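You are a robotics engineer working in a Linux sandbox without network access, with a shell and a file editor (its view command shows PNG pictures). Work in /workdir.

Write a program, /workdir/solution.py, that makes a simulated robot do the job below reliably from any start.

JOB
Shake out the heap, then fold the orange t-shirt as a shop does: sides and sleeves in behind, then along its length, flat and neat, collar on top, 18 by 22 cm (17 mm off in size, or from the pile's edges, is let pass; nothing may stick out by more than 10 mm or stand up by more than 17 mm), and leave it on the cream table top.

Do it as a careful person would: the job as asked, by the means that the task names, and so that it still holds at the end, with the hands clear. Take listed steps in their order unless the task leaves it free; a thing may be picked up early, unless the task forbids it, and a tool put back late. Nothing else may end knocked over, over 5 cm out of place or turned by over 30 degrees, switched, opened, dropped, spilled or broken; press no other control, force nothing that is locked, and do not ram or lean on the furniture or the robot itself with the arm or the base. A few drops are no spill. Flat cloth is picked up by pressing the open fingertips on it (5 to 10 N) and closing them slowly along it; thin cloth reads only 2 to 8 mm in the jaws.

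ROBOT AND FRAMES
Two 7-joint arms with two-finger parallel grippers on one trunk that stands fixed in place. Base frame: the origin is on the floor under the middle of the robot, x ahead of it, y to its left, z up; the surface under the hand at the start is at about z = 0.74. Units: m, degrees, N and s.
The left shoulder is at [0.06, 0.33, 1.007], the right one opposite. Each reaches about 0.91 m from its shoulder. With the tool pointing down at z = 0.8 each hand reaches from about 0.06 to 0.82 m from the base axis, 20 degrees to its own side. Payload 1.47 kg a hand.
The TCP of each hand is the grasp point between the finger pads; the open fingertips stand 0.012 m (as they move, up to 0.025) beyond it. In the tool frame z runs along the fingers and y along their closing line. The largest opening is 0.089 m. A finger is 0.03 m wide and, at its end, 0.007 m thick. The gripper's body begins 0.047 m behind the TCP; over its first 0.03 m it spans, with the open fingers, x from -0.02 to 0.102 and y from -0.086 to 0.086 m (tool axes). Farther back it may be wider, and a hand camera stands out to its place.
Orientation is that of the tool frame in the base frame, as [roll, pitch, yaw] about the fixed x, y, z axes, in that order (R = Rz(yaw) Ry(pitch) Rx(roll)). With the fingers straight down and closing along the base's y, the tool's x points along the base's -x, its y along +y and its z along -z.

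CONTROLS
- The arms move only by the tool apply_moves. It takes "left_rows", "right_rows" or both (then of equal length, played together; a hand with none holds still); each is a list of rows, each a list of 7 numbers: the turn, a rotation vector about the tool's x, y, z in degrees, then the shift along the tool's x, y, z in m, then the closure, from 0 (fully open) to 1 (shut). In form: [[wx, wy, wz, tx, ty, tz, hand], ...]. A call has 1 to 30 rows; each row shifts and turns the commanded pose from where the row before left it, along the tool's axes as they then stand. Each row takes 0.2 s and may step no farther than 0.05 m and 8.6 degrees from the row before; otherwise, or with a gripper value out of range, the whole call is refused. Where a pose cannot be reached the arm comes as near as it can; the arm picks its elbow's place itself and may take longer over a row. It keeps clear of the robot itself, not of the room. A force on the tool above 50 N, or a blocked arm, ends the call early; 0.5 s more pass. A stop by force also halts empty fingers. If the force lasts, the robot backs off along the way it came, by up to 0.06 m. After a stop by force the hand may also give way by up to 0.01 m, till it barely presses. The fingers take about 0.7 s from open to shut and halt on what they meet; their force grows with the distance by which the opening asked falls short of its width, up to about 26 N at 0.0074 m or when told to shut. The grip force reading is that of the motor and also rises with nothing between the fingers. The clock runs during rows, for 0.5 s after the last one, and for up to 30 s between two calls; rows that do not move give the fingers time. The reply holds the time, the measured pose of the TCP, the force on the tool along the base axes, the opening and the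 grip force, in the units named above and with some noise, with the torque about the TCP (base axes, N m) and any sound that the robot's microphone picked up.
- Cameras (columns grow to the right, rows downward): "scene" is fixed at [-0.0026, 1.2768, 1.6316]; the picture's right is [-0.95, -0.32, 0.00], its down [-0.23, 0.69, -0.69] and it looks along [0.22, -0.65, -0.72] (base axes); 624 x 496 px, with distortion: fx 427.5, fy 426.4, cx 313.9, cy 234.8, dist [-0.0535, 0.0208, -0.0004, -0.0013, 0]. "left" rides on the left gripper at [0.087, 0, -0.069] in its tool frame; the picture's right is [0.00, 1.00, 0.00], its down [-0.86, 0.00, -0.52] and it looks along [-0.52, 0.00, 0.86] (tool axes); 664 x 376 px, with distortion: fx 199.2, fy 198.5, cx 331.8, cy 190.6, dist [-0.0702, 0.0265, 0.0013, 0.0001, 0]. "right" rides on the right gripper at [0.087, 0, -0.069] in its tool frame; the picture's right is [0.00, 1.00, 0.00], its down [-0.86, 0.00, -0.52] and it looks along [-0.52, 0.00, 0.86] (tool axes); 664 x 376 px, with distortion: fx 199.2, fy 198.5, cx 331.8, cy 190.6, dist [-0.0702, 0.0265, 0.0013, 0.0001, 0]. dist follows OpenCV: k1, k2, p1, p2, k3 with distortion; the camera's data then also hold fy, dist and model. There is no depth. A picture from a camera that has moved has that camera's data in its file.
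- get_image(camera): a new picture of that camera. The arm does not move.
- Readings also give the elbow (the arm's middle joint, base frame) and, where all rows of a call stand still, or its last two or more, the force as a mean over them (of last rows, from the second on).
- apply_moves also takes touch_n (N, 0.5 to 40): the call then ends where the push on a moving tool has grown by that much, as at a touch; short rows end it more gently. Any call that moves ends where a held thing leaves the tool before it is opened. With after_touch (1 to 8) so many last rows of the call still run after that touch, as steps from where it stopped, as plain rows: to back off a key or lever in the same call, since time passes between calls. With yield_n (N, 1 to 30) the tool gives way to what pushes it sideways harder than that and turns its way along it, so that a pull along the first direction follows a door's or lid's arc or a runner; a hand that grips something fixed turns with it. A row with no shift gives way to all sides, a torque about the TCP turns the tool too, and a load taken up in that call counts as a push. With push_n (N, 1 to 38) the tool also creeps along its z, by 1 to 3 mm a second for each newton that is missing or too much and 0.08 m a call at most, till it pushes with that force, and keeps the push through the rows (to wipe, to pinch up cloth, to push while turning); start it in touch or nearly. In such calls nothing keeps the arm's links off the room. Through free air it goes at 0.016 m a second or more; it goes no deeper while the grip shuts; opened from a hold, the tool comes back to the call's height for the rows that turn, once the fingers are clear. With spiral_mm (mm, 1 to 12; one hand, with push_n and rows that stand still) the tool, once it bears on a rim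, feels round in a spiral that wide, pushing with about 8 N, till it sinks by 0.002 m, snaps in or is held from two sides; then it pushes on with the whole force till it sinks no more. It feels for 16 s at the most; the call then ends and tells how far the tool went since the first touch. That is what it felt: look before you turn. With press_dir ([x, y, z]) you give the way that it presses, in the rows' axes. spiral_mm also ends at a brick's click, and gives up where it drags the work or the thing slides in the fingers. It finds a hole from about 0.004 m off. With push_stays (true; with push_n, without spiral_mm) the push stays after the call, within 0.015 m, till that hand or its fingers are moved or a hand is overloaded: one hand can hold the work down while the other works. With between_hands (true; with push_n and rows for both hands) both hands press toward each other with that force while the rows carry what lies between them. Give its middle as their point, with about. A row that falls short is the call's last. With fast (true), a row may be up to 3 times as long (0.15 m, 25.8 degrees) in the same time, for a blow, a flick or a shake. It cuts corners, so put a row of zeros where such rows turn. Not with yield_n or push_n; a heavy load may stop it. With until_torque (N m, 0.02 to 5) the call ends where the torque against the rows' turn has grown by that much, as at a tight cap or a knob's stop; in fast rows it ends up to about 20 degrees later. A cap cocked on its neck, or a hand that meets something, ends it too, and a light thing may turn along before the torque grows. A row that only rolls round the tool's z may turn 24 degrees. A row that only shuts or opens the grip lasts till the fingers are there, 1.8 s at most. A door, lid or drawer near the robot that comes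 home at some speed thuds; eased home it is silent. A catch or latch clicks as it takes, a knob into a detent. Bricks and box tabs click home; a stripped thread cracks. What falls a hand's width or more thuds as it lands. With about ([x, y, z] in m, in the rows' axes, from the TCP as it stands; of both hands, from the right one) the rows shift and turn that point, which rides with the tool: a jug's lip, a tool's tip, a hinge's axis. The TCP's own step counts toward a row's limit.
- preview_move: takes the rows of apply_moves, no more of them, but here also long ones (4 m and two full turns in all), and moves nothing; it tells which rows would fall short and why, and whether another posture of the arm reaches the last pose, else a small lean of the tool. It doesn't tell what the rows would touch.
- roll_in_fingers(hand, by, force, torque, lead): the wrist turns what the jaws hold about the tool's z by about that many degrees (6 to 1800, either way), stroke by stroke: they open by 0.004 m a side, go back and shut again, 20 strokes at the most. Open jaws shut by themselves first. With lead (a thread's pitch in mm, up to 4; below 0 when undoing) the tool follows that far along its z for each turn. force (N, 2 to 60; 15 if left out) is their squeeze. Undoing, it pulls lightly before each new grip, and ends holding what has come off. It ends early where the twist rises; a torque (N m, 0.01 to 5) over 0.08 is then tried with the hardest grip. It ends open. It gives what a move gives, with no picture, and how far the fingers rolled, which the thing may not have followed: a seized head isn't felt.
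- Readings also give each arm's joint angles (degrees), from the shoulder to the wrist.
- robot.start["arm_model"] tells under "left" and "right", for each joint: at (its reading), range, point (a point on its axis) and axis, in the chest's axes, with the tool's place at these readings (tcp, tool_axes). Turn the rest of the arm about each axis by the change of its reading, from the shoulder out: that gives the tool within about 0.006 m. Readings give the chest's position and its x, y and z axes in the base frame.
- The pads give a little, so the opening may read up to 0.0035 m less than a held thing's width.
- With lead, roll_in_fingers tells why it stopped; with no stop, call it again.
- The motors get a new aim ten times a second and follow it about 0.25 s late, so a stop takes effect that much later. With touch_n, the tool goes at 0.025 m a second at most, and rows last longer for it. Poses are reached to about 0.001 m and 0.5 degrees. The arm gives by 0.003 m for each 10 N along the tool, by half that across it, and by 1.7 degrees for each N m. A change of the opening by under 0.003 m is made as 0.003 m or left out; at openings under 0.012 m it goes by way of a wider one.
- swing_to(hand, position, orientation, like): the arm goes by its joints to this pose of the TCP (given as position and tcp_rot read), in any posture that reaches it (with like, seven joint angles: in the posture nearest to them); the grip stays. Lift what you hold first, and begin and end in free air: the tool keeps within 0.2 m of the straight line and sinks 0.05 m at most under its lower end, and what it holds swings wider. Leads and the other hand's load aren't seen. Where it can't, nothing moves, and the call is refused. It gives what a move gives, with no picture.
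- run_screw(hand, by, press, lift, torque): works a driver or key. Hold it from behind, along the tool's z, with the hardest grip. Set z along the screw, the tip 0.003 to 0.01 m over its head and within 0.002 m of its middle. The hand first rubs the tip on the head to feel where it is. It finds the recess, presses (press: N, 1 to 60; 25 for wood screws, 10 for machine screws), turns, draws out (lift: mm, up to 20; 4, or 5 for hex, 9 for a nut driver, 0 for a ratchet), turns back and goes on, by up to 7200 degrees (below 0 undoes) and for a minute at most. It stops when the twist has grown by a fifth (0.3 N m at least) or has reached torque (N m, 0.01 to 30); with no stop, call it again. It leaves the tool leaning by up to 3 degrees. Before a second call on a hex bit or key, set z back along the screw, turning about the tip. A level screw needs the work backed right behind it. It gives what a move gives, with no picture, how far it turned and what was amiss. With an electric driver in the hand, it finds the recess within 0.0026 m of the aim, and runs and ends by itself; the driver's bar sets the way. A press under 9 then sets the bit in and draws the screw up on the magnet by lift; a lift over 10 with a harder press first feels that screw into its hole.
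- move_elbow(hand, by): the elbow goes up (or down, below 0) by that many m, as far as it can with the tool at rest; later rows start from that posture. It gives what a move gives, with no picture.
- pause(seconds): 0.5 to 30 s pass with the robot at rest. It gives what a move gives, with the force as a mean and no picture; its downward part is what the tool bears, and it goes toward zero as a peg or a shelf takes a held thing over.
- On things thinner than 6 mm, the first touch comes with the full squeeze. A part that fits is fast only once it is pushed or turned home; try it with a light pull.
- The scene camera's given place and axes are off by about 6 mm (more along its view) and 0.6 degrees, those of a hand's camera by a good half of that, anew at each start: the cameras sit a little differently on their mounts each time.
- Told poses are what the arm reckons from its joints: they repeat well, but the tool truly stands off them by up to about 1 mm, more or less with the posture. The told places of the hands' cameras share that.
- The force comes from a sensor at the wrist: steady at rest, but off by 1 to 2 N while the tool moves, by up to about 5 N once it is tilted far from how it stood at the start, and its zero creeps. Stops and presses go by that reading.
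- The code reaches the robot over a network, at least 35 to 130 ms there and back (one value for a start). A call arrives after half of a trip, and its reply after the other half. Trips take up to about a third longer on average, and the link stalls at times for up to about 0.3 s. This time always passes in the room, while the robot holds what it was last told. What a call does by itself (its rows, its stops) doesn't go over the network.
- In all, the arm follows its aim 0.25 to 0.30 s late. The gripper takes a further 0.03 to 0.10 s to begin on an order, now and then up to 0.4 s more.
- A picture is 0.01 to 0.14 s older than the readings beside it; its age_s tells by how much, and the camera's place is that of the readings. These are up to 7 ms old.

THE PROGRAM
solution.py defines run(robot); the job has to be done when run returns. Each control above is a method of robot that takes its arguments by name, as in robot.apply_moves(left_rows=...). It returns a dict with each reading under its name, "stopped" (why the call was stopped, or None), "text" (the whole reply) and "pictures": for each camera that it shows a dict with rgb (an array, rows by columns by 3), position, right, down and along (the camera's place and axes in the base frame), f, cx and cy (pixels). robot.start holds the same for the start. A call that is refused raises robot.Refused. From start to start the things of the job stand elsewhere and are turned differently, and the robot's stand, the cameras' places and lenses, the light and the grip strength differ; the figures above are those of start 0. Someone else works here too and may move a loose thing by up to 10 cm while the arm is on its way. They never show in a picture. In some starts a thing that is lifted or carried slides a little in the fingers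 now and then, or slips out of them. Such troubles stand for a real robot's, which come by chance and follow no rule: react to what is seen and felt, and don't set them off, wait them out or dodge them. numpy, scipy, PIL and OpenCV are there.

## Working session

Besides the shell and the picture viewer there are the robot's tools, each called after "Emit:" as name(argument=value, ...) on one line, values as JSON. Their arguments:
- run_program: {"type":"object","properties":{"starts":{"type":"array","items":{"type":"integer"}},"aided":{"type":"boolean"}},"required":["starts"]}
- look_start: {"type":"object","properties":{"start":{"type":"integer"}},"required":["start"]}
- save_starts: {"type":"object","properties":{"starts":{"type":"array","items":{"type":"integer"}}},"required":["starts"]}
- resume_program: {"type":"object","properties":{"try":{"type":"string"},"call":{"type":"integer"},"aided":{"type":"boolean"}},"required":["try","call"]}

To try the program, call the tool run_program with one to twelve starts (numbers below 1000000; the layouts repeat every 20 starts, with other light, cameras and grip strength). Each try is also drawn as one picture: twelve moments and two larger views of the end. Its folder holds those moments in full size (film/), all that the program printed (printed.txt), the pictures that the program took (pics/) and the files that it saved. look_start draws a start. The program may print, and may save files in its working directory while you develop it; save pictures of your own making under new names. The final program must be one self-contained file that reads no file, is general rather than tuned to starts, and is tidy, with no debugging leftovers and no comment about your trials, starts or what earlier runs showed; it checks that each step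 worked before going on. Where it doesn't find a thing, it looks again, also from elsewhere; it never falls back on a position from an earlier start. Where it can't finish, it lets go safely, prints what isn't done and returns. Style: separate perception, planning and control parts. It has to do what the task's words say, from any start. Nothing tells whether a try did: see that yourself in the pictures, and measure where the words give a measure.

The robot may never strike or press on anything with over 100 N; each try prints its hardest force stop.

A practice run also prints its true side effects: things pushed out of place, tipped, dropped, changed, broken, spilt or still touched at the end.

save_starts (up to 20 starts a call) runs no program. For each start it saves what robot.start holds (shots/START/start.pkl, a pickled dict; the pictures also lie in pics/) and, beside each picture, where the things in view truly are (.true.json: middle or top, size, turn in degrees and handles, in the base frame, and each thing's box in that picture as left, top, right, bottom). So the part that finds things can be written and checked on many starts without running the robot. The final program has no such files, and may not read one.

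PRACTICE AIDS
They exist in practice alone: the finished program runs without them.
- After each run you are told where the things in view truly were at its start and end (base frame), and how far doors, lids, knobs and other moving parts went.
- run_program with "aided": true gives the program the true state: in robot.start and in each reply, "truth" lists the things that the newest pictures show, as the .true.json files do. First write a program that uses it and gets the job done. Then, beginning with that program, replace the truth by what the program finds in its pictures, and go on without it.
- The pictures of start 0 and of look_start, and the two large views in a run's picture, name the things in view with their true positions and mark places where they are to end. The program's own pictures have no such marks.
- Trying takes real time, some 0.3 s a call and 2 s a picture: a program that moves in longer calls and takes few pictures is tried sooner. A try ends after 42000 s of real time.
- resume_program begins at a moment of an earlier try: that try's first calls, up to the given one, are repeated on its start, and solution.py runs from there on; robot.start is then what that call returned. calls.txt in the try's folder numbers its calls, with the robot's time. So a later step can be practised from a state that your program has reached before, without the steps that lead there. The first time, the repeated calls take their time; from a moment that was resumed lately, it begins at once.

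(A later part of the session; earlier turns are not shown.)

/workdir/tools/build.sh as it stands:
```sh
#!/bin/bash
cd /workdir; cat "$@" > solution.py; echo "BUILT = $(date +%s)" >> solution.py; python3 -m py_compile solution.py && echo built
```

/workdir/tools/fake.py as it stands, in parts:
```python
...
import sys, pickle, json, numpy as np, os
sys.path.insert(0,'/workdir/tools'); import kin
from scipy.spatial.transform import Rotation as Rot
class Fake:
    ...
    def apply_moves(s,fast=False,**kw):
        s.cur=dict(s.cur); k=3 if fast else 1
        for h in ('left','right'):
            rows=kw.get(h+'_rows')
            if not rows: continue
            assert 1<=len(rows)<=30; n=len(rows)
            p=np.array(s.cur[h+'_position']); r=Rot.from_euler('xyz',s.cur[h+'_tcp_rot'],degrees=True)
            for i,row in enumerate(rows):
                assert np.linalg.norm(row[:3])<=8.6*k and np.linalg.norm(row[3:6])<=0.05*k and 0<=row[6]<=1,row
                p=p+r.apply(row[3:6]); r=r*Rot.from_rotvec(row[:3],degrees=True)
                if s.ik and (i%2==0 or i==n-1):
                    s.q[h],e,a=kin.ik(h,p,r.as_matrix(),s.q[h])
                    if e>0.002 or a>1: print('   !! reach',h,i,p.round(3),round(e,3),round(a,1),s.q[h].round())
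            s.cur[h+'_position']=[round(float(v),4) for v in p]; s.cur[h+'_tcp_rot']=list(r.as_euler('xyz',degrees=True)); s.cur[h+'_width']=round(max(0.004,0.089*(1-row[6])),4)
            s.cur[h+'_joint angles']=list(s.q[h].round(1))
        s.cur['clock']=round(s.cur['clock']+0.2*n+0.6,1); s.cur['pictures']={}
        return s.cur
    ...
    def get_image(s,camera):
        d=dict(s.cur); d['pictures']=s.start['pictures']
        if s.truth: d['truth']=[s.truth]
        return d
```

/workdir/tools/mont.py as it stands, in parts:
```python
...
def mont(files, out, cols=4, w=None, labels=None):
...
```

View /workdir/tmp/a.png

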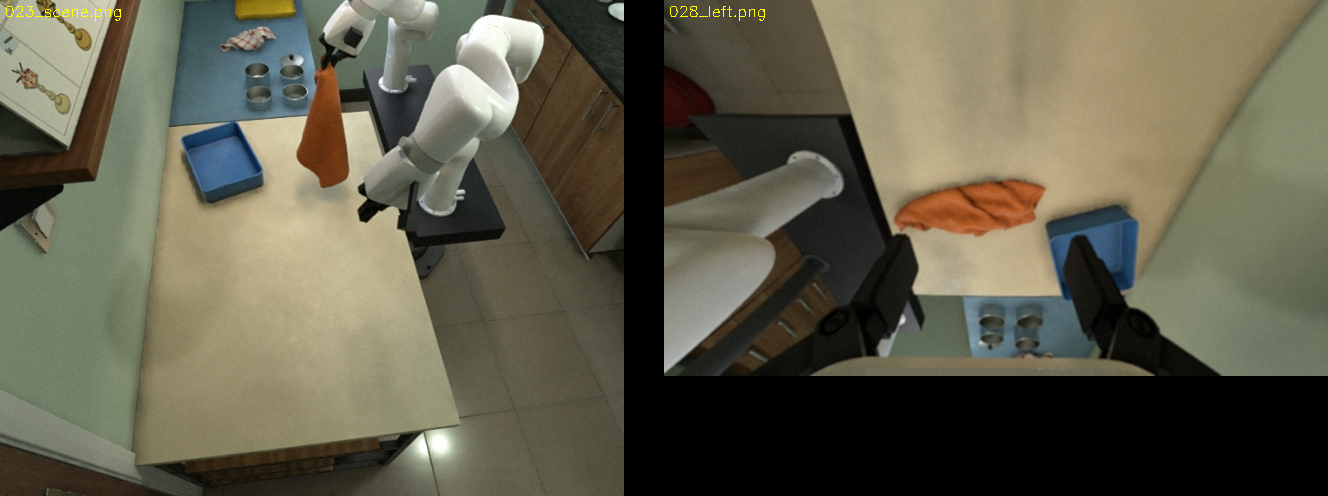

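```bash
cd /workdir; grep -v pic runs/004_start6/printed.txt | sed -n 15,19p | cut -c1-200; grep -v pic runs/004_start9/printed.txt | sed -n 15,18p | cut -c1-200
cat > dev/base.py <<'E'
from dataclasses import dataclass, replace

import cv2
import numpy as np
from scipy import ndimage, optimize
from scipy.spatial.transform import Rotation

HANDS = ("left", "right")
SHOULDER = {"left": np.array([0.06, 0.33, 1.007]), "right": np.array([0.06, -0.33, 1.007])}
TABLE_Z = 0.74
OPEN = 0.089


def unit(degrees):
    return np.array([np.cos(np.radians(degrees)), np.sin(np.radians(degrees))])


def heading(v):
    return float(np.degrees(np.arctan2(v[1], v[0])))


def length(v):
    return float(np.linalg.norm(v))


def direction(v):
    return np.asarray(v, float) / max(length(v), 1e-9)


def left_of(v):
    return np.array([-v[1], v[0]])


def fingertip(width):
    """How far the fingertips stand beyond the TCP at this opening."""
    return np.sqrt(0.055 ** 2 - (width / 2 - 0.009) ** 2) - 0.030


@dataclass(frozen=True)
class Pose:
    """A hand's aim. `facing` is the heading of its camera's side; `lean` is the way in which the
    fingers point off the vertical, as a level vector whose length is the angle in degrees."""
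    xy: np.ndarray
    z: float
    facing: float
    lean: np.ndarray
    width: float

    @property
    def position(self):
        return np.array([*self.xy, self.z])

    @property
    def rotation(self):
        tilt = Rotation.from_rotvec([self.lean[1], -self.lean[0], 0], degrees=True)
        return tilt * Rotation.from_euler("xz", [180, self.facing], degrees=True)

    def toward(self, other, t):
        return Pose(*(np.add(np.multiply(a, 1 - t), np.multiply(b, t))
                      for a, b in zip(vars(self).values(), vars(other).values())))


def bearing(hand, xy):
    return heading(np.asarray(xy) - SHOULDER[hand][:2])


def wrist_facing(hand, xy, facing):
    """The equal of this heading that lies within the last joint's travel."""
    return bearing(hand, xy) + (facing - bearing(hand, xy) + 180) % 360 - 180


def in_reach(hand, pose):
    along = pose.rotation.apply([0, 0, 1])
    wrist = pose.position - 0.247 * along - SHOULDER[hand]
    across = length(np.cross(wrist, along))
    return np.hypot(wrist @ along, across - 0.076) < 0.628


def leaned_to_reach(hand, pose):
    outward = unit(bearing(hand, pose.xy))
    for extra in range(0, 90, 3):
        leaned = replace(pose, lean=pose.lean + extra * outward)
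        if in_reach(hand, leaned):
            return leaned
    return pose


class Mishap(Exception):
    """A step did not go as planned."""


class Motion:
    """A chain of straight legs for one or both hands, played in as few calls as possible."""

    def __init__(self, arms, fast=False):
        self.arms, self.fast = arms, fast
        self.paths = {hand: [arms.aim[hand]] for hand in HANDS}
        self.moving = set()

    def to(self, step=None, rows=1, **changes):
        scale = 2.8 if self.fast else 1.0
        step = step or 0.045 * scale
        goals = {}
        for hand in HANDS:
            start = goal = self.paths[hand][-1]
            if hand in changes:
                change = dict(changes[hand])
                shift = np.asarray(change.pop("by", (0, 0, 0)), float)
                turn = change.pop("turn", 0)
                goal = replace(start, **{k: np.asarray(v, float) for k, v in change.items()})
                goal = replace(goal, xy=goal.xy + shift[:2], z=goal.z + shift[2], facing=goal.facing + turn)
                goal = leaned_to_reach(hand, goal)
                self.moving.add(hand)
            angle = np.hypot(goal.facing - start.facing, length(goal.lean - start.lean))
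            rows = max(rows, length(goal.position - start.position) / step, angle / (7.4 * scale))
            goals[hand] = goal
        rows = int(np.ceil(rows - 1e-6))
        for hand, goal in goals.items():
            start = self.paths[hand][-1]
            self.paths[hand] += [start.toward(goal, k / rows) for k in range(1, rows + 1)]
        return self

    def all(self, hands, step=None, rows=1, **change):
        return self.to(step, rows, **{hand: change for hand in hands})

    def run(self, **options):
        if self.fast:
            options["fast"] = True
        return self.arms.play({hand: self.paths[hand][1:] for hand in HANDS if hand in self.moving}, options)


class Arms:
    def __init__(self, robot):
        self.robot, self.reading = robot, robot.start
        self.aim = {hand: self.measured(hand, OPEN if self.width(hand) > 0.02 else 0.0) for hand in HANDS}

    def width(self, hand):
        return self.reading[hand + "_width"]

    def force(self, hand):
        return np.array(self.reading[hand + "_force"])

    def measured(self, hand, width):
        position = np.array(self.reading[hand + "_position"], float)
        rotation = Rotation.from_euler("xyz", self.reading[hand + "_tcp_rot"], degrees=True)
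        along = rotation.apply([0, 0, 1])
        lean = direction(along[:2]) * np.degrees(np.arccos(np.clip(-along[2], -1, 1)))
        upright = Rotation.from_rotvec([-lean[1], lean[0], 0], degrees=True) * rotation
        facing = wrist_facing(hand, position[:2], heading(upright.apply([1, 0, 0])))
        return Pose(position[:2], position[2], facing, lean, width)

    def motion(self, fast=False):
        return Motion(self, fast)

    def rows(self, hand, path):
        rows, here = [], self.measured(hand, 0.0)
        for pose in path:
            back = here.rotation.inv()
            rows.append([float(v) for v in (*(back * pose.rotation).as_rotvec(degrees=True),
                                            *back.apply(pose.position - here.position),
                                            np.clip(1 - pose.width / OPEN, 0, 1))])
            here = pose
        return rows

    def play(self, paths, options):
        """Returns whether every hand came to the end of its path."""
        count = len(next(iter(paths.values())))
        for first in range(0, count, 30):
            parts = {hand: path[first:first + 30] for hand, path in paths.items()}
            self.reading = self.robot.apply_moves(
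                **{hand + "_rows": self.rows(hand, part) for hand, part in parts.items()}, **options)
            arrived = not self.reading["stopped"]
            for hand, part in parts.items():
                here = self.measured(hand, part[-1].width)
                nearest = min([self.aim[hand]] + part, key=lambda pose: length(pose.position - here.position)
                              + (pose.rotation.inv() * here.rotation).magnitude() / 10)
                missed = (length(here.position - part[-1].position) > 0.015
                          or (here.rotation.inv() * part[-1].rotation).magnitude() > 0.1)
                facing = nearest.facing + (here.facing - nearest.facing + 180) % 360 - 180
                self.aim[hand] = replace(here, facing=facing, width=nearest.width if missed else here.width)
                if length(here.position - part[-1].position) < 0.003 and not missed:
                    self.aim[hand] = part[-1]
                arrived = arrived and not missed
            if not arrived:
                return False
        return True

    def picture(self, camera):
        return self.robot.get_image(camera=camera)["pictures"][camera]
E
cat > dev/see.py <<'E'


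CELL = 0.002
ORIGIN = np.array([0.05, -0.35])
SHAPE = (500, 760)
GRID = np.stack(np.meshgrid(*(ORIGIN[k] + CELL * np.arange(SHAPE[k]) for k in (0, 1)), indexing="ij"), -1)


def cell_of(xy):
    return (np.asarray(xy) - ORIGIN) / CELL


def sample(field, xy):
    return ndimage.map_coordinates(field, np.moveaxis(cell_of(xy), -1, 0), order=1, mode="nearest")


def project(picture, points):
    """Pixel columns and rows of base frame points; -1 for those far outside the view."""
    axes = np.array([picture[k] for k in ("right", "down", "along")], np.float32)
    x, y, depth = np.moveaxis((points - np.array(picture["position"])).astype(np.float32) @ axes.T, -1, 0)
    x, y = x / np.maximum(depth, 1e-3), y / np.maximum(depth, 1e-3)
    x, y = np.clip(x, -3, 3), np.clip(y, -3, 3)
    k1, k2, p1, p2, k3 = picture.get("dist", np.zeros(5))
    r2 = x * x + y * y
    radial = 1 + r2 * (k1 + r2 * (k2 + r2 * k3))
    u = picture["cx"] + picture["f"] * (x * radial + 2 * p1 * x * y + p2 * (r2 + 2 * x * x))
    v = picture["cy"] + picture.get("fy", picture["f"]) * (y * radial + p1 * (r2 + 2 * y * y) + 2 * p2 * x * y)
    ahead = (depth > 0.02) & (r2 < 6)
    return np.where(ahead, u, -1).astype(np.float32), np.where(ahead, v, -1).astype(np.float32)


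def from_above(picture, on_hand=True, height=0.003):
    """The picture laid onto the table's plane, and which cells of it the camera sees."""
    rgb = np.asarray(picture["rgb"], np.float32)
    u, v = project(picture, np.dstack([GRID, np.full(SHAPE, TABLE_Z + height)]))
    seen = (u > 1) & (v > 1) & (u < rgb.shape[1] - 2) & (v < rgb.shape[0] - 2)
    if on_hand:
        side, low = np.abs(u - picture["cx"]) / picture["f"], (v - picture["cy"]) / picture["f"]
        seen &= (low < 0.08) | ((side < 0.28) & (low < 0.55)) | ((side > 0.72) & (low < 0.36))
    return cv2.remap(rgb, u, v, cv2.INTER_LINEAR), seen


def redness(rgb):
    return (rgb[..., 0] - rgb[..., 1]) / (rgb[..., 0] + rgb[..., 1] + 10)


def largest(mask):
    labels, count = ndimage.label(mask)
    return labels == 1 + np.argmax(np.bincount(labels.ravel())[1:]) if count else mask


def cloth_mask(pictures):
    """The cells that are orange in every picture that shows them."""
    orange, other = np.zeros(SHAPE, bool), np.zeros(SHAPE, bool)
    for picture in pictures:
        rgb, seen = from_above(picture)
        red = redness(cv2.GaussianBlur(rgb, (0, 0), 0.7)) > 0.17
        orange |= seen & red
        other |= seen & ~red
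    mask = orange & ~other & (GRID[..., 0] > 0.19) & (GRID[..., 0] < 0.97)
    return ndimage.binary_fill_holes(largest(ndimage.binary_opening(mask, iterations=1)))


def outline(mask):
    contour = max(cv2.findContours(mask.astype(np.uint8), cv2.RETR_EXTERNAL, cv2.CHAIN_APPROX_NONE)[0], key=len)
    return ORIGIN + CELL * contour[:, 0, ::-1]


def tips(mask, radius=0.05):
    """Points where the outline sticks out, each with the way into the cloth and how much cloth surrounds it."""
    rim, cells = outline(mask), GRID[mask][::3]
    near = np.linalg.norm(rim[:, None] - cells, axis=2) < radius
    cover = ndimage.gaussian_filter1d(near.sum(1) * 3 * CELL ** 2 / (np.pi * radius ** 2), 2, mode="wrap")
    peaks = np.flatnonzero((cover == ndimage.minimum_filter1d(cover, 25, mode="wrap")) & (cover < 0.42))
    return [(rim[k], direction(cells[near[k]].mean(0) - rim[k]), cover[k]) for k in peaks]
E
cat > dev/spy.py <<'E'


import os, sys, time, pickle, json
class Spy:
    """Development only: logs calls, truth and pictures."""
    def __init__(s, robot, limit=1e9):
        s.robot, s.start, s.Refused, s.t0, s.limit = robot, robot.start, robot.Refused, time.time(), limit
        s.log = open('log.txt', 'w', buffering=1); s.clock = robot.start['clock']; s.n = 0; s.truth = None
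        s.keep(robot.start)
    def keep(s, r):
        for t in r.get('truth') or []:
            if 'shirt' in t['name']: s.truth = t
    def say(s, *a): print(*a, file=s.log)
    def __getattr__(s, name):
        def call(**kw):
            if time.time()-s.t0 > s.limit: raise TimeoutError
            t = time.time(); r = getattr(s.robot, name)(**kw); s.n += 1; s.keep(r)
            if name == 'get_image':
                pickle.dump((r['pictures'][kw['camera']], s.truth if r.get('truth') else None), open(f"p{s.n:03d}_{kw['camera']}.pkl", 'wb'))
                s.say(f"{s.n} pic {kw['camera']}", *([s.truth['own_corners'], s.truth['neck'], s.truth['top_z'], s.truth['lies_open']] if r.get('truth') and s.truth else []))
            elif 'clock' in r:
                hs = [h for h in HANDS if h+'_rows' in kw or kw.get('hand') == h]
                s.say(f"{s.n} {name[:5]} {len(kw.get(hs[0]+'_rows', [])) if hs else ''}r {time.time()-t:.0f}/{r['clock']-s.clock:.1f} t{r['clock']}",
                      *[f"{h[0]}{np.round(r[h+'_position'],3).tolist()} F{r[h+'_force']} w{r[h+'_width']*1000:.1f}" for h in hs], (r['stopped'] or '')[:70],
                      *[l[:160] for l in r['text'].split('\n') if not l.startswith(('left', 'right', 'clock', 'chest', 'truth', 'pictures', 'stopped'))])
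                s.clock = r['clock']; s.last = r
            return r
        return call
def start_number():
    return int(os.getcwd().split('start')[-1].split('_')[0])
E
cat > dev/exp4.py <<'E'


def look(a, hand, centre, facing, height=0.45):
    f = wrist_facing(hand, centre, facing)
    a.motion(True).to(**{hand: dict(xy=np.asarray(centre)-0.07*unit(f)+0.03*unit(f), z=TABLE_Z+height-0.08, facing=f, lean=10*unit(f), width=OPEN)}).run()
    return a.picture(hand)

def hover(a, spots, w):
    m = a.motion(True)
    m.to(**{h: dict(xy=p, z=TABLE_Z+0.16, facing=wrist_facing(h, p, f), lean=(0, 0), width=w) for h, (p, f) in spots.items()})
    return m.run()

def pinch(a, spots, w):
    hover(a, spots, w)
    a.motion().all(spots, z=TABLE_Z+fingertip(w)+0.005).run()
    m = a.motion().all(spots, rows=2)
    for k in range(4): m.all(spots, turn=0.7*(-1)**k, width=w*(3-k)/4)
    m.all(spots, turn=0.7).all(spots, turn=-0.7).run(push_n=7)
    return all(a.width(h) > 0.0015 for h in spots)

def grip_at(h, tip, inward, mode):
    if mode == 'tan': return tip+0.018*inward, heading(-inward)
    f = min((heading(inward)+90, heading(inward)-90), key=lambda f: abs(wrist_facing(h, tip, f)-bearing(h, tip)-(-80 if h == 'right' else 80)))
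    return tip+0.012*inward, f

def shake(a, hands, kind, way=(1, 0)):
    if kind == 'none': return
    v = np.array([0, 0, -0.1]) if kind == 'vert' else np.array([*way, 0])*0.12
    m = a.motion(True)
    for k in range(2): m.all(hands, by=v).all(hands).all(hands, by=-v).all(hands)
    m.run()

def release(m, hands, away):
    m.all(hands, by=(0, 0, 0.002), width=0.045, rows=1).all(hands, turn=0.7).all(hands, turn=-0.7)
    m.to(**{h: dict(by=(*(0.03*away[h]), 0.05)) for h in hands}).all(hands, by=(0, 0, 0.07))

PARK = dict(left=dict(xy=(0.35, 0.72), z=1.05, lean=(0, 0), width=OPEN), right=dict(xy=(0.3, -0.25), z=1.05, lean=(0, 0), width=OPEN))

def strip(a, spy, P, tip, inward):
    ok = pinch(a, dict(left=grip_at('left', tip, inward, P['mode'])), P['w'])
    m = a.motion().to(left=dict(z=1.0)).to(left=dict(xy=(0.42, 0.2), z=1.3, facing=a.aim['left'].facing*0.6+36)).run()
    a.picture('scene'); shake(a, ['left'], P['shake']); a.picture('scene')
    a.motion().to(left=dict(xy=(0.40, 0.08), z=1.3)).to(left=dict(xy=(0.40, 0.60), z=0.80, lean=(0, 0), facing=90)).to(left=dict(xy=(0.40, 0.64), z=0.785), rows=2).run()
    a.picture('scene')
    mask = cloth_mask([look(a, 'right', (0.40, 0.22), -10, 0.40)])
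    far = max(tips(mask), key=lambda t: length(t[0]-a.aim['left'].xy))
    spy.say('far tip', far, length(far[0]-a.aim['left'].xy))
    return far

def spread(a, spy, P, span):
    hands = HANDS
    a.motion().all(hands, by=(0, 0, 0.12)).to(left=dict(xy=(0.42, 0.05+span), z=1.2, facing=P['lf']), right=dict(xy=(0.42, 0.05), z=1.2, facing=P['rf'])).run()
    a.motion().to(left=dict(by=(0, 0.2, 0))).run(touch_n=2.0)
    spy.say('span', length(a.aim['left'].xy-a.aim['right'].xy))
    a.motion().to(left=dict(by=(0, -0.012, 0))).run()
    a.picture('scene'); shake(a, hands, P['shake2']); a.picture('scene')
    m = a.motion().all(hands, by=(0.22, 0, -0.02), lean=(20, 0)).all(hands, by=(-0.39, 0, -0.385), lean=(0, 0)).all(hands, by=(-0.025, 0, -0.02))
    release(m, hands, dict(left=np.array([0, 1]), right=np.array([0, -1])))
    m.run()
    a.motion(True).to(right=PARK['right']).run()
    pics = [look(a, 'left', (0.42, 0.3), 0, 0.5)]; a.picture('scene')
    return cloth_mask(pics)

def body(spy, P):
    a = Arms(spy)
    c = GRID[cloth_mask([spy.start['pictures']['left']])].mean(0)
    a.motion(True).to(right=dict(PARK['right'], facing=-10)).run()
    pics = [look(a, 'left', c+d, 90, 0.36) for d in (np.array([-0.1, 0]), np.array([0.06, 0]))]
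    mask = cloth_mask(pics)
    tip, inward, cover = min(tips(mask), key=lambda t: t[2]); spy.say('tips', tips(mask))
    tip, inward, _ = strip(a, spy, P, tip, inward)
    if P['twice']:
        m = a.motion(); release(m, ['left'], dict(left=np.array([0, 1]))); m.run()
        a.motion(True).to(right=PARK['right']).run()
        tip, inward, _ = strip(a, spy, P, tip, inward)
    pinch(a, dict(right=grip_at('right', tip, inward, P['mode'])), P['w'])
    P['lf'], P['rf'] = a.aim['left'].facing, a.aim['right'].facing
    mask = spread(a, spy, P, length(a.aim['left'].xy-a.aim['right'].xy)-0.01)
    oc = np.array(spy.truth['own_corners'])[:, :2]; c = GRID[mask].mean(0)
    pair = oc[:2] if oc[2:, 0].max() < 0.32 else oc[2:]
    pair = sorted(pair, key=lambda p: length(p-SHOULDER['right'][:2]))
    spy.say('pair', pair)
    if length(pair[0]-pair[1]) < 0.2 or length(pair[0]-SHOULDER['right'][:2]) > 0.76: return
    spots = {h: grip_at(h, p, direction(direction(c-p)+direction(q-p)), 'tan') for h, p, q in (('right', *pair), ('left', *pair[::-1]))}
    hover(a, dict(left=spots['left']), P['w'])
    pinch(a, spots, P['w'])
    P['lf'], P['rf'] = 90, -90
    spread(a, spy, P, length(a.aim['left'].xy-a.aim['right'].xy)-0.01)

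def params(no):
    k = STARTS.index(no)
    return dict(mode=('tan', 'rad')[k % 2], w=0.05, shake=('vert', 'horiz', 'none')[k % 3], shake2=('horiz', 'vert')[k//2 % 2], twice=k >= 6)
STARTS = [0, 2, 3, 5, 8, 1, 9, 4, 6, 10, 7, 12]
def run(robot):
    spy = Spy(robot, 75*60); P = params(start_number()); spy.say(P)
    try: body(spy, P)
    except TimeoutError: spy.say('timeout')
E
tools/build.sh dev/base.py dev/see.py dev/spy.py dev/exp4.py
cat > tools/t1.py <<'E'
import sys; sys.path[:0]=['/workdir','/workdir/tools']
from solution import *
import json; from mont import mont
def load(f):
    d=json.load(open(f+'.json')); d['rgb']=cv2.imread(f+'.png')[...,::-1].copy(); return d
ims=[]
for fs in (['runs/003_start3/pics/000_left','runs/003_start3/pics/002_left'],['runs/004_start6/pics/009_left'],['runs/004_start9/pics/028_left'],['shots/6/pics/000_left'],['shots/3/pics/000_left'],['shots/12/pics/000_left']):
    ps=[load(f) for f in fs]; m=cloth_mask(ps); rgb,seen=from_above(ps[-1]); im=(rgb*seen[...,None])[...,::-1].astype(np.uint8).copy()
    cv2.drawContours(im,cv2.findContours(m.astype(np.uint8),0,1)[0],-1,(0,255,0),1)
    for p,d,c in tips(m):
        a=cell_of(p)[::-1].astype(int); cv2.line(im,tuple(a),tuple(cell_of(p+0.02*d)[::-1].astype(int)),(255,0,0)); cv2.putText(im,f'{c:.2f}',tuple(a),0,.3,(255,255,255))
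    ims.append(cv2.resize(im[70:380,180:520],None,fx=1.6,fy=1.6))
mont(ims,'tmp/a.png',3)
E
python3 tools/t1.py
```

```text
  apply_moves 12 real 138 sim 4.2 clock 38.1 None ('l', [0.4194, 0.5974, 1.2186], [-0.1, -1.1, -0.2], 0.004) ('r', [0.4208, 0.2015, 1.2139], [0.3, 1.6, -0.1], 0.0073)
     miss right 0.0063 [64.7, 42.0, 8.4, 22.4, -34.8, 102.3, 148.6]
  apply_moves 1 real 23 sim 1.2 clock 39.3 None ('l', [0.4217, 0.6231, 1.2195], [0.1, -2.3, 0.1], 0.004)
  apply_moves 26 real 97 sim 2.3 clock 41.6 None ('l', [0.6598, 0.626, 1.2211], [-0.6, -2.4, 0.4], 0.004) ('r', [0.6491, 0.1994, 1.2196], [0.5, 2.6, -0.3], 0.0073)
     miss left 0.5448 [-66.6, 6.1, 37.6, 96.9, 55.6, 30.0, 21.7]
  apply_moves 13 real 112 sim 3.4 clock 26.2 None ('l', [0.4237, 0.5952, 1.2184], [-0.5, -12.4, -0.3], 0.0069) ('r', [0.4188, 0.2045, 1.2151], [-0.3, 11.0, 0.0], 0.0081)
     miss left 0.0063 [-81.5, -21.3, 25.6, 102.5, 33.9, 81.0, 32.3]
     miss right 0.0068 [71.5, 41.7, -19.0, 23.9, -12.4, 99.3, 144.7]
  apply_moves 1 real 31 sim 1.2 clock 27.4 stopped in row 1 (left hand): the held thing left the tool; the commanded pose is now the measured one ('l', [0.4175, 0.6307, 1.2194], [-0.3, -0.4, 0.5], 0.0
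built
```

View /workdir/tmp/a.png

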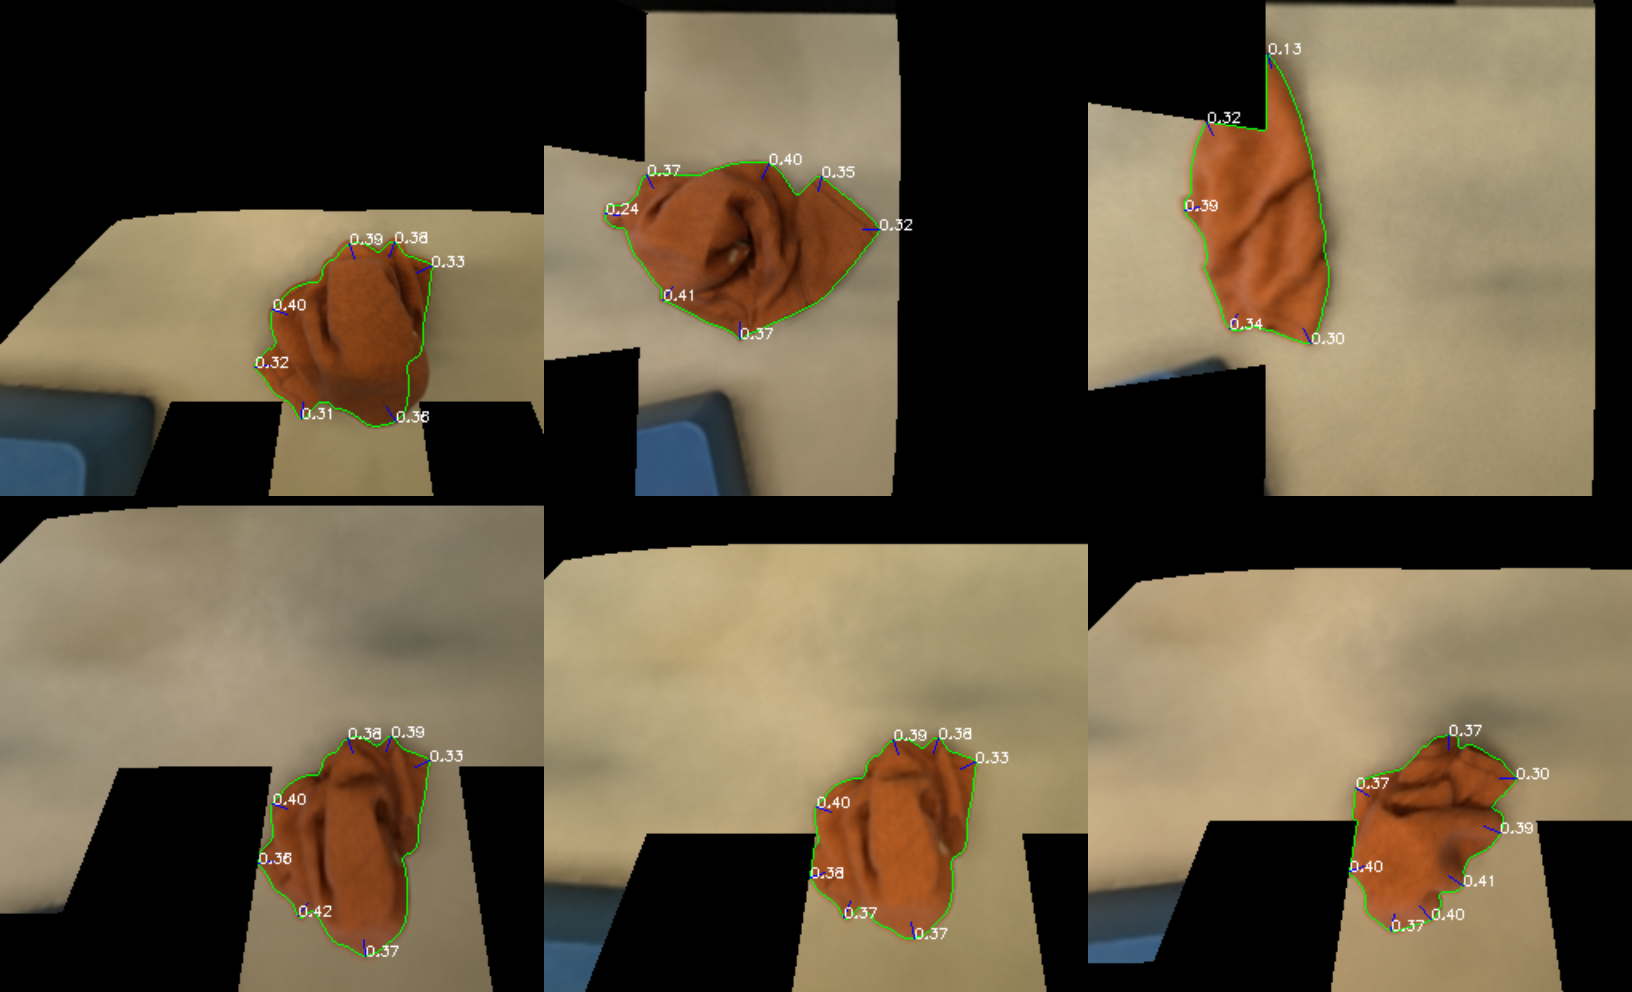

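```bash
cd /workdir; sed -i "s/d=dict(s.cur); d\['pictures'\]=s.start\['pictures'\]/d=dict(s.cur); d['pictures']={c:s.start['pictures']['left'] for c in ('left','right','scene')}/; s/s.cur\['pictures'\]={}/s.cur['pictures']={}; s.cur['text']=''/" tools/fake.py; for n in 9; do (cd tmp/x_start$n; python3 -c "
import sys; sys.path[:0]=['/workdir','/workdir/tools']
import solution,fake
solution.run(fake.Fake($n,dict(name='shirt',centre=[.44,.27,.77],neck=0,top_z=0,lies_open=0,own_corners=[[0.6,0.12,0],[0.6,0.42,0],[.23,.05,.74],[.23,.55,.74]])))" | cut -c1-170; grep -v pic log.txt | cut -c1-150); done
```

```text
   !! reach right 0 [0.454 0.26  1.02 ] 0.012 2.1 [60. 58. -8. 23. -0. 95. 77.]
   !! reach right 2 [0.64  0.325 0.94 ] 0.099 15.0 [49. 68. -2. 23. -0. 72. 90.]
   !! reach right 3 [0.733 0.358 0.9  ] 0.157 21.8 [46. 73.  0. 23. -0. 62. 97.]
   !! reach right 0 [0.733 0.358 0.856] 0.156 21.1 [46. 76. -0. 23.  0. 60. 97.]
   !! reach right 2 [0.733 0.358 0.768] 0.158 20.0 [46. 82.  0. 23. -0. 55. 97.]
   !! reach right 0 [0.733 0.358 0.768] 0.158 20.0 [46. 82.  0. 23. -0. 55. 97.]
   !! reach right 2 [0.733 0.358 0.768] 0.158 20.0 [46. 82.  0. 23. -0. 55. 97.]
   !! reach right 4 [0.733 0.358 0.768] 0.158 20.0 [46. 82.  0. 23. -0. 55. 97.]
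   !! reach right 6 [0.733 0.358 0.768] 0.158 20.0 [46. 82.  0. 23. -0. 55. 97.]
   !! reach right 7 [0.733 0.358 0.768] 0.158 20.0 [46. 82.  0. 23. -0. 55. 97.]
   !! reach right 0 [0.733 0.358 0.808] 0.156 20.4 [46. 79. -0. 23.  0. 57. 97.]
   !! reach right 2 [0.733 0.358 0.888] 0.156 21.6 [46. 74.  0. 23. -0. 62. 97.]
   !! reach right 4 [0.681 0.307 0.94 ] 0.111 16.8 [46. 69. -0. 23.  0. 72. 97.]
   !! reach right 6 [0.629 0.255 0.992] 0.074 11.8 [46. 63.  0. 23. -0. 82. 98.]
   !! reach right 8 [0.576 0.204 1.044] 0.044 7.2 [46. 57.  0. 23. -0. 93. 98.]
   !! reach right 10 [0.524 0.153 1.096] 0.019 3.1 [ 46.  50.   0.  23.  -0. 104.  98.]
   !! reach right 14 [0.42 0.05 1.2 ] 0.003 0.5 [ 51.  48.  50.  -3. -52. 134.  99.]
   !! reach right 0 [0.42 0.05 1.1 ] 0.044 6.5 [ 51.  55.  80.  -3. -82. 132.  99.]
   !! reach right 2 [0.42 0.05 1.2 ] 0.003 0.5 [ 52.  46.  80.  -3. -82. 135.  99.]
   !! reach right 4 [0.42 0.05 1.1 ] 0.044 6.5 [ 51.  54.  80.  -3. -82. 132.  99.]
   !! reach right 6 [0.42 0.05 1.2 ] 0.003 0.5 [ 52.  46.  80.  -3. -82. 135.  99.]
   !! reach right 7 [0.42 0.05 1.2 ] 0.003 0.5 [ 52.  46.  80.  -3. -82. 135.  99.]
   !! reach right 0 [0.464 0.05  1.196] 0.004 0.7 [ 50.  48.  75.  -3. -82. 128.  95.]
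   !! reach right 2 [0.552 0.05  1.188] 0.007 1.2 [ 46.  52.  68.  -3. -80. 114.  89.]
   !! reach right 4 [0.64 0.05 1.18] 0.008 1.3 [ 42.  57.  64.  -3. -79.  97.  86.]
   !! reach right 6 [0.58  0.05  1.121] 0.038 6.3 [ 45.  59.  65.  -3. -79. 106.  89.]
   !! reach right 8 [0.52  0.05  1.062] 0.067 10.9 [ 48.  61.  66.  -3. -79. 112.  93.]
   !! reach right 10 [0.46  0.05  1.002] 0.094 15.2 [ 52.  65.  69.  -3. -80. 118.  97.]
   !! reach right 12 [0.4   0.05  0.943] 0.12 19.0 [ 56.  69.  72.  -3. -81. 121. 102.]
   !! reach right 14 [0.34  0.05  0.884] 0.142 22.4 [ 60.  75.  75.  -3. -81. 123. 108.]
   !! reach right 16 [0.28  0.05  0.825] 0.159 25.1 [ 65.  82.  79.  -3. -81. 122. 113.]
   !! reach right 18 [0.225 0.05  0.775] 0.171 27.5 [ 70.  88.  81.  -3. -81. 120. 119.]
   !! reach right 20 [0.225 0.05  0.777] 0.171 27.4 [ 70.  88.  81.  -3. -81. 120. 118.]
   !! reach right 22 [0.225 0.035 0.802] 0.18 28.2 [ 69.  84.  81.  -3. -81. 124. 118.]
   !! reach right 24 [0.225 0.02  0.862] 0.185 27.6 [ 69.  76.  82.  -3. -82. 132. 117.]
   !! reach right 25 [0.225 0.02  0.897] 0.181 26.3 [ 69.  72.  82.  -3. -83. 135. 118.]
   !! reach right 0 [ 0.25  -0.07   0.948] 0.215 27.7 [ 58.  63.  83.  -3. -84. 145. 107.]
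   !! reach right 2 [ 0.3  -0.25  1.05] 0.224 22.4 [ 24.  43.  84.  -3. -86. 160.  72.]
   !! reach right 0 [ 0.36  -0.172  1.02 ] 0.183 22.6 [ 32.  53.  83.  -3. -84. 148.  89.]
   !! reach right 2 [ 0.48  -0.017  0.96 ] 0.093 14.7 [ 41.  68.  81.  -3. -81. 124. 113.]
   !! reach right 4 [0.601 0.138 0.9  ] 0.003 0.5 [ 45.  79.  79.  -3. -80.  96. 133.]
   !! reach right 0 [0.601 0.138 0.856] 0.008 1.2 [ 45.  83.  79.  -3. -79.  93. 133.]
   !! reach right 2 [0.601 0.138 0.768] 0.012 1.8 [ 45.  91.  79.  -3. -79.  86. 133.]
   !! reach right 0 [0.601 0.138 0.768] 0.012 1.8 [ 45.  91.  79.  -3. -79.  86. 133.]
   !! reach right 2 [0.601 0.138 0.768] 0.012 1.8 [ 45.  91.  79.  -3. -79.  86. 133.]
   !! reach right 4 [0.601 0.138 0.768] 0.012 1.8 [ 45.  91.  79.  -3. -79.  86. 133.]
   !! reach right 6 [0.601 0.138 0.768] 0.012 1.8 [ 45.  91.  79.  -3. -79.  86. 133.]
   !! reach right 7 [0.601 0.138 0.768] 0.012 1.8 [ 45.  91.  79.  -3. -79.  86. 133.]
   !! reach right 0 [0.601 0.138 0.808] 0.011 1.7 [ 45.  87.  79.  -3. -79.  89. 133.]
   !! reach right 2 [0.601 0.138 0.888] 0.004 0.7 [ 45.  80.  79.  -3. -79.  96. 133.]
   !! reach right 4 [0.56  0.118 0.957] 0.018 3.0 [ 46.  72.  79.  -3. -80. 105. 134.]
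   !! reach right 6 [0.52  0.099 1.026] 0.026 4.3 [ 47.  65.  79.  -3. -80. 114. 135.]
   !! reach right 8 [0.48  0.079 1.096] 0.028 4.5 [ 49.  57.  79.  -3. -81. 122. 136.]
   !! reach right 10 [0.44  0.06  1.165] 0.023 3.6 [ 51.  49.  78.  -3. -82. 129. 137.]
   !! reach right 11 [0.42 0.05 1.2 ] 0.018 2.7 [ 52.  46.  78.  -3. -82. 132. 137.]
   !! reach right 0 [0.42 0.05 1.1 ] 0.058 8.9 [ 51.  54.  79.  -3. -82. 130. 137.]
   !! reach right 2 [0.42 0.05 1.2 ] 0.018 2.7 [ 52.  46.  78.  -3. -82. 132. 137.]
   !! reach right 4 [0.42 0.05 1.1 ] 0.058 8.9 [ 51.  54.  79.  -3. -82. 130. 137.]
   !! reach right 6 [0.42 0.05 1.2 ] 0.018 2.7 [ 52.  46.  78.  -3. -82. 132. 137.]
   !! reach right 7 [0.42 0.05 1.2 ] 0.018 2.7 [ 52.  46.  78.  -3. -82. 132. 137.]
   !! reach right 0 [0.464 0.05  1.196] 0.017 2.6 [ 50.  48.  74.  -3. -81. 126. 133.]
   !! reach right 2 [0.552 0.05  1.188] 0.013 2.2 [ 46.  52.  68.  -3. -80. 112. 128.]
   !! reach right 4 [0.64 0.05 1.18] 0.008 1.3 [ 42.  57.  64.  -3. -79.  97. 124.]
   !! reach right 6 [0.58  0.05  1.121] 0.038 6.3 [ 45.  59.  65.  -3. -79. 106. 127.]
   !! reach right 8 [0.52  0.05  1.062] 0.067 10.9 [ 48.  61.  67.  -3. -80. 112. 131.]
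   !! reach right 10 [0.46  0.05  1.002] 0.094 15.2 [ 52.  65.  69.  -3. -80. 118. 136.]
   !! reach right 12 [0.4   0.05  0.943] 0.119 19.0 [ 56.  69.  72.  -3. -81. 121. 141.]
   !! reach right 14 [0.34  0.05  0.884] 0.142 22.4 [ 60.  75.  75.  -3. -81. 123. 146.]
   !! reach right 16 [0.28  0.05  0.825] 0.159 25.1 [ 65.  82.  79.  -3. -81. 122. 152.]
   !! reach right 18 [0.225 0.05  0.775] 0.171 27.4 [ 70.  88.  81.  -3. -81. 120. 157.]
   !! reach right 20 [0.225 0.05  0.777] 0.171 27.4 [ 70.  88.  81.  -3. -81. 120. 157.]
   !! reach right 22 [0.225 0.035 0.802] 0.18 28.2 [ 69.  84.  81.  -3. -81. 124. 157.]
   !! reach right 24 [0.225 0.02  0.862] 0.185 27.6 [ 69.  76.  82.  -3. -82. 132. 156.]
   !! reach right 25 [0.225 0.02  0.897] 0.181 26.3 [ 69.  72.  82.  -3. -83. 135. 156.]
   !! reach right 0 [ 0.25  -0.07   0.948] 0.215 27.7 [ 58.  63.  84.  -3. -85. 145. 145.]
   !! reach right 2 [ 0.3  -0.25  1.05] 0.224 22.4 [ 24.  43.  84.  -3. -86. 160. 110.]
{'mode': 'tan', 'w': 0.05, 'shake': 'vert', 'shake2': 'vert', 'twice': True}
1 apply 10r 0/2.6 t2.6 r[0.3, -0.25, 1.05] F[0.0, 0.0, 0.0] w89.0  
2 apply 5r 0/1.6 t4.2 l[0.518, 0.389, 1.02] F[0.0, 0.0, 0.0] w89.0  
4 apply 2r 0/1.0 t5.2 l[0.678, 0.389, 1.02] F[0.0, 0.0, 0.0] w89.0  
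tips [(array([0.54 , 0.368]), array([0.62869166, 0.77765468]), np.float64(0.35449909023142095)), (array([0.744, 0.344]), array([-0.62013071,  0.784498
6 apply 2r 0/1.0 t6.2 l[0.547, 0.522, 0.9] F[0.0, 0.0, 0.0] w50.0  
7 apply 3r 0/1.2 t7.4 l[0.547, 0.522, 0.768] F[0.0, 0.0, 0.0] w50.0  
8 apply 8r 0/2.2 t9.6 l[0.547, 0.522, 0.768] F[0.0, 0.0, 0.0] w4.0  
9 apply 17r 1/4.0 t13.6 l[0.42, 0.2, 1.3] F[0.0, 0.0, 0.0] w4.0  
11 apply 8r 1/2.2 t15.8 l[0.42, 0.2, 1.3] F[0.0, 0.0, 0.0] w4.0  
13 apply 22r 1/5.0 t20.8 l[0.4, 0.64, 0.785] F[0.0, 0.0, 0.0] w4.0  
15 apply 4r 0/1.4 t22.2 r[0.361, 0.227, 1.06] F[0.0, 0.0, 0.0] w89.0  
far tip (array([0.744, 0.344]), array([-0.62013071,  0.7844985 ]), np.float64(0.33728697324197865)) 0.45381934731785073
17 apply 7r 0/2.0 t24.2 l[0.4, 0.67, 0.907] F[0.0, 0.0, 0.0] w45.0  
18 apply 4r 0/1.4 t25.6 r[0.3, -0.25, 1.05] F[0.0, 0.0, 0.0] w89.0  
19 apply 7r 0/2.0 t27.6 l[0.733, 0.358, 0.9] F[0.0, 0.0, 0.0] w50.0  
20 apply 3r 0/1.2 t28.8 l[0.733, 0.358, 0.768] F[0.0, 0.0, 0.0] w50.0  
21 apply 8r 0/2.2 t31.0 l[0.733, 0.358, 0.768] F[0.0, 0.0, 0.0] w4.0  
22 apply 17r 1/4.0 t35.0 l[0.42, 0.2, 1.3] F[0.0, 0.0, 0.0] w4.0  
24 apply 8r 0/2.2 t37.2 l[0.42, 0.2, 1.3] F[0.0, 0.0, 0.0] w4.0  
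26 apply 22r 1/5.0 t42.2 l[0.4, 0.64, 0.785] F[0.0, 0.0, 0.0] w4.0  
28 apply 4r 0/1.4 t43.6 r[0.361, 0.227, 1.06] F[0.0, 0.0, 0.0] w89.0  
far tip (array([0.744, 0.344]), array([-0.62013071,  0.7844985 ]), np.float64(0.33728697324197865)) 0.45381934731785073
30 apply 4r 0/1.4 t45.0 r[0.733, 0.358, 0.9] F[0.0, 0.0, 0.0] w50.0  
31 apply 3r 0/1.2 t46.2 r[0.733, 0.358, 0.768] F[0.0, 0.0, 0.0] w50.0  
32 apply 8r 0/2.2 t48.4 r[0.733, 0.358, 0.768] F[0.0, 0.0, 0.0] w4.0  
33 apply 15r 1/3.6 t52.0 l[0.42, 0.476, 1.2] F[0.0, 0.0, 0.0] w4.0 r[0.42, 0.05, 1.2] F[0.0, 0.0, 0.0] w4.0  
34 apply 5r 0/1.6 t53.6 l[0.42, 0.676, 1.2] F[0.0, 0.0, 0.0] w4.0  
span 0.6261613064278557
35 apply 1r 0/0.8 t54.4 l[0.42, 0.664, 1.2] F[0.0, 0.0, 0.0] w4.0  
37 apply 8r 1/2.2 t56.6 l[0.42, 0.664, 1.2] F[0.0, 0.0, 0.0] w4.0 r[0.42, 0.05, 1.2] F[0.0, 0.0, 0.0] w4.0  
39 apply 26r 1/5.8 t62.4 l[0.225, 0.694, 0.897] F[0.0, 0.0, 0.0] w45.0 r[0.225, 0.02, 0.897] F[0.0, 0.0, 0.0] w45.0  
40 apply 3r 0/1.2 t63.6 r[0.3, -0.25, 1.05] F[0.0, 0.0, 0.0] w89.0  
41 apply 5r 0/1.6 t65.2 l[0.38, 0.3, 1.16] F[0.0, 0.0, 0.0] w89.0  
pair [array([0.6 , 0.12]), array([0.6 , 0.42])]
44 apply 8r 1/2.2 t67.4 l[0.615, 0.411, 0.9] F[0.0, 0.0, 0.0] w50.0  
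45 apply 5r 0/1.6 t69.0 l[0.615, 0.411, 0.9] F[0.0, 0.0, 0.0] w50.0 r[0.6, 0.138, 0.9] F[0.0, 0.0, 0.0] w50.0  
46 apply 3r 0/1.2 t70.2 l[0.615, 0.411, 0.768] F[0.0, 0.0, 0.0] w50.0 r[0.6, 0.138, 0.768] F[0.0, 0.0, 0.0] w50.0  
47 apply 8r 0/2.2 t72.4 l[0.615, 0.411, 0.768] F[0.0, 0.0, 0.0] w4.0 r[0.6, 0.138, 0.768] F[0.0, 0.0, 0.0] w4.0  
48 apply 12r 1/3.0 t75.4 l[0.42, 0.313, 1.2] F[0.0, 0.0, 0.0] w4.0 r[0.42, 0.05, 1.2] F[0.0, 0.0, 0.0] w4.0  
49 apply 5r 0/1.6 t77.0 l[0.42, 0.513, 1.2] F[0.0, 0.0, 0.0] w4.0  
span 0.46302456363799877
50 apply 1r 0/0.8 t77.8 l[0.42, 0.501, 1.2] F[0.0, 0.0, 0.0] w4.0  
52 apply 8r 1/2.2 t80.0 l[0.42, 0.501, 1.2] F[0.0, 0.0, 0.0] w4.0 r[0.42, 0.05, 1.2] F[0.0, 0.0, 0.0] w4.0  
54 apply 26r 1/5.8 t85.8 l[0.225, 0.531, 0.897] F[0.0, 0.0, 0.0] w45.0 r[0.225, 0.02, 0.897] F[0.0, 0.0, 0.0] w45.0  
55 apply 3r 0/1.2 t87.0 r[0.3, -0.25, 1.05] F[0.0, 0.0, 0.0] w89.0  
56 apply 5r 0/1.6 t88.6 l[0.38, 0.3, 1.16] F[0.0, 0.0, 0.0] w89.0  
```

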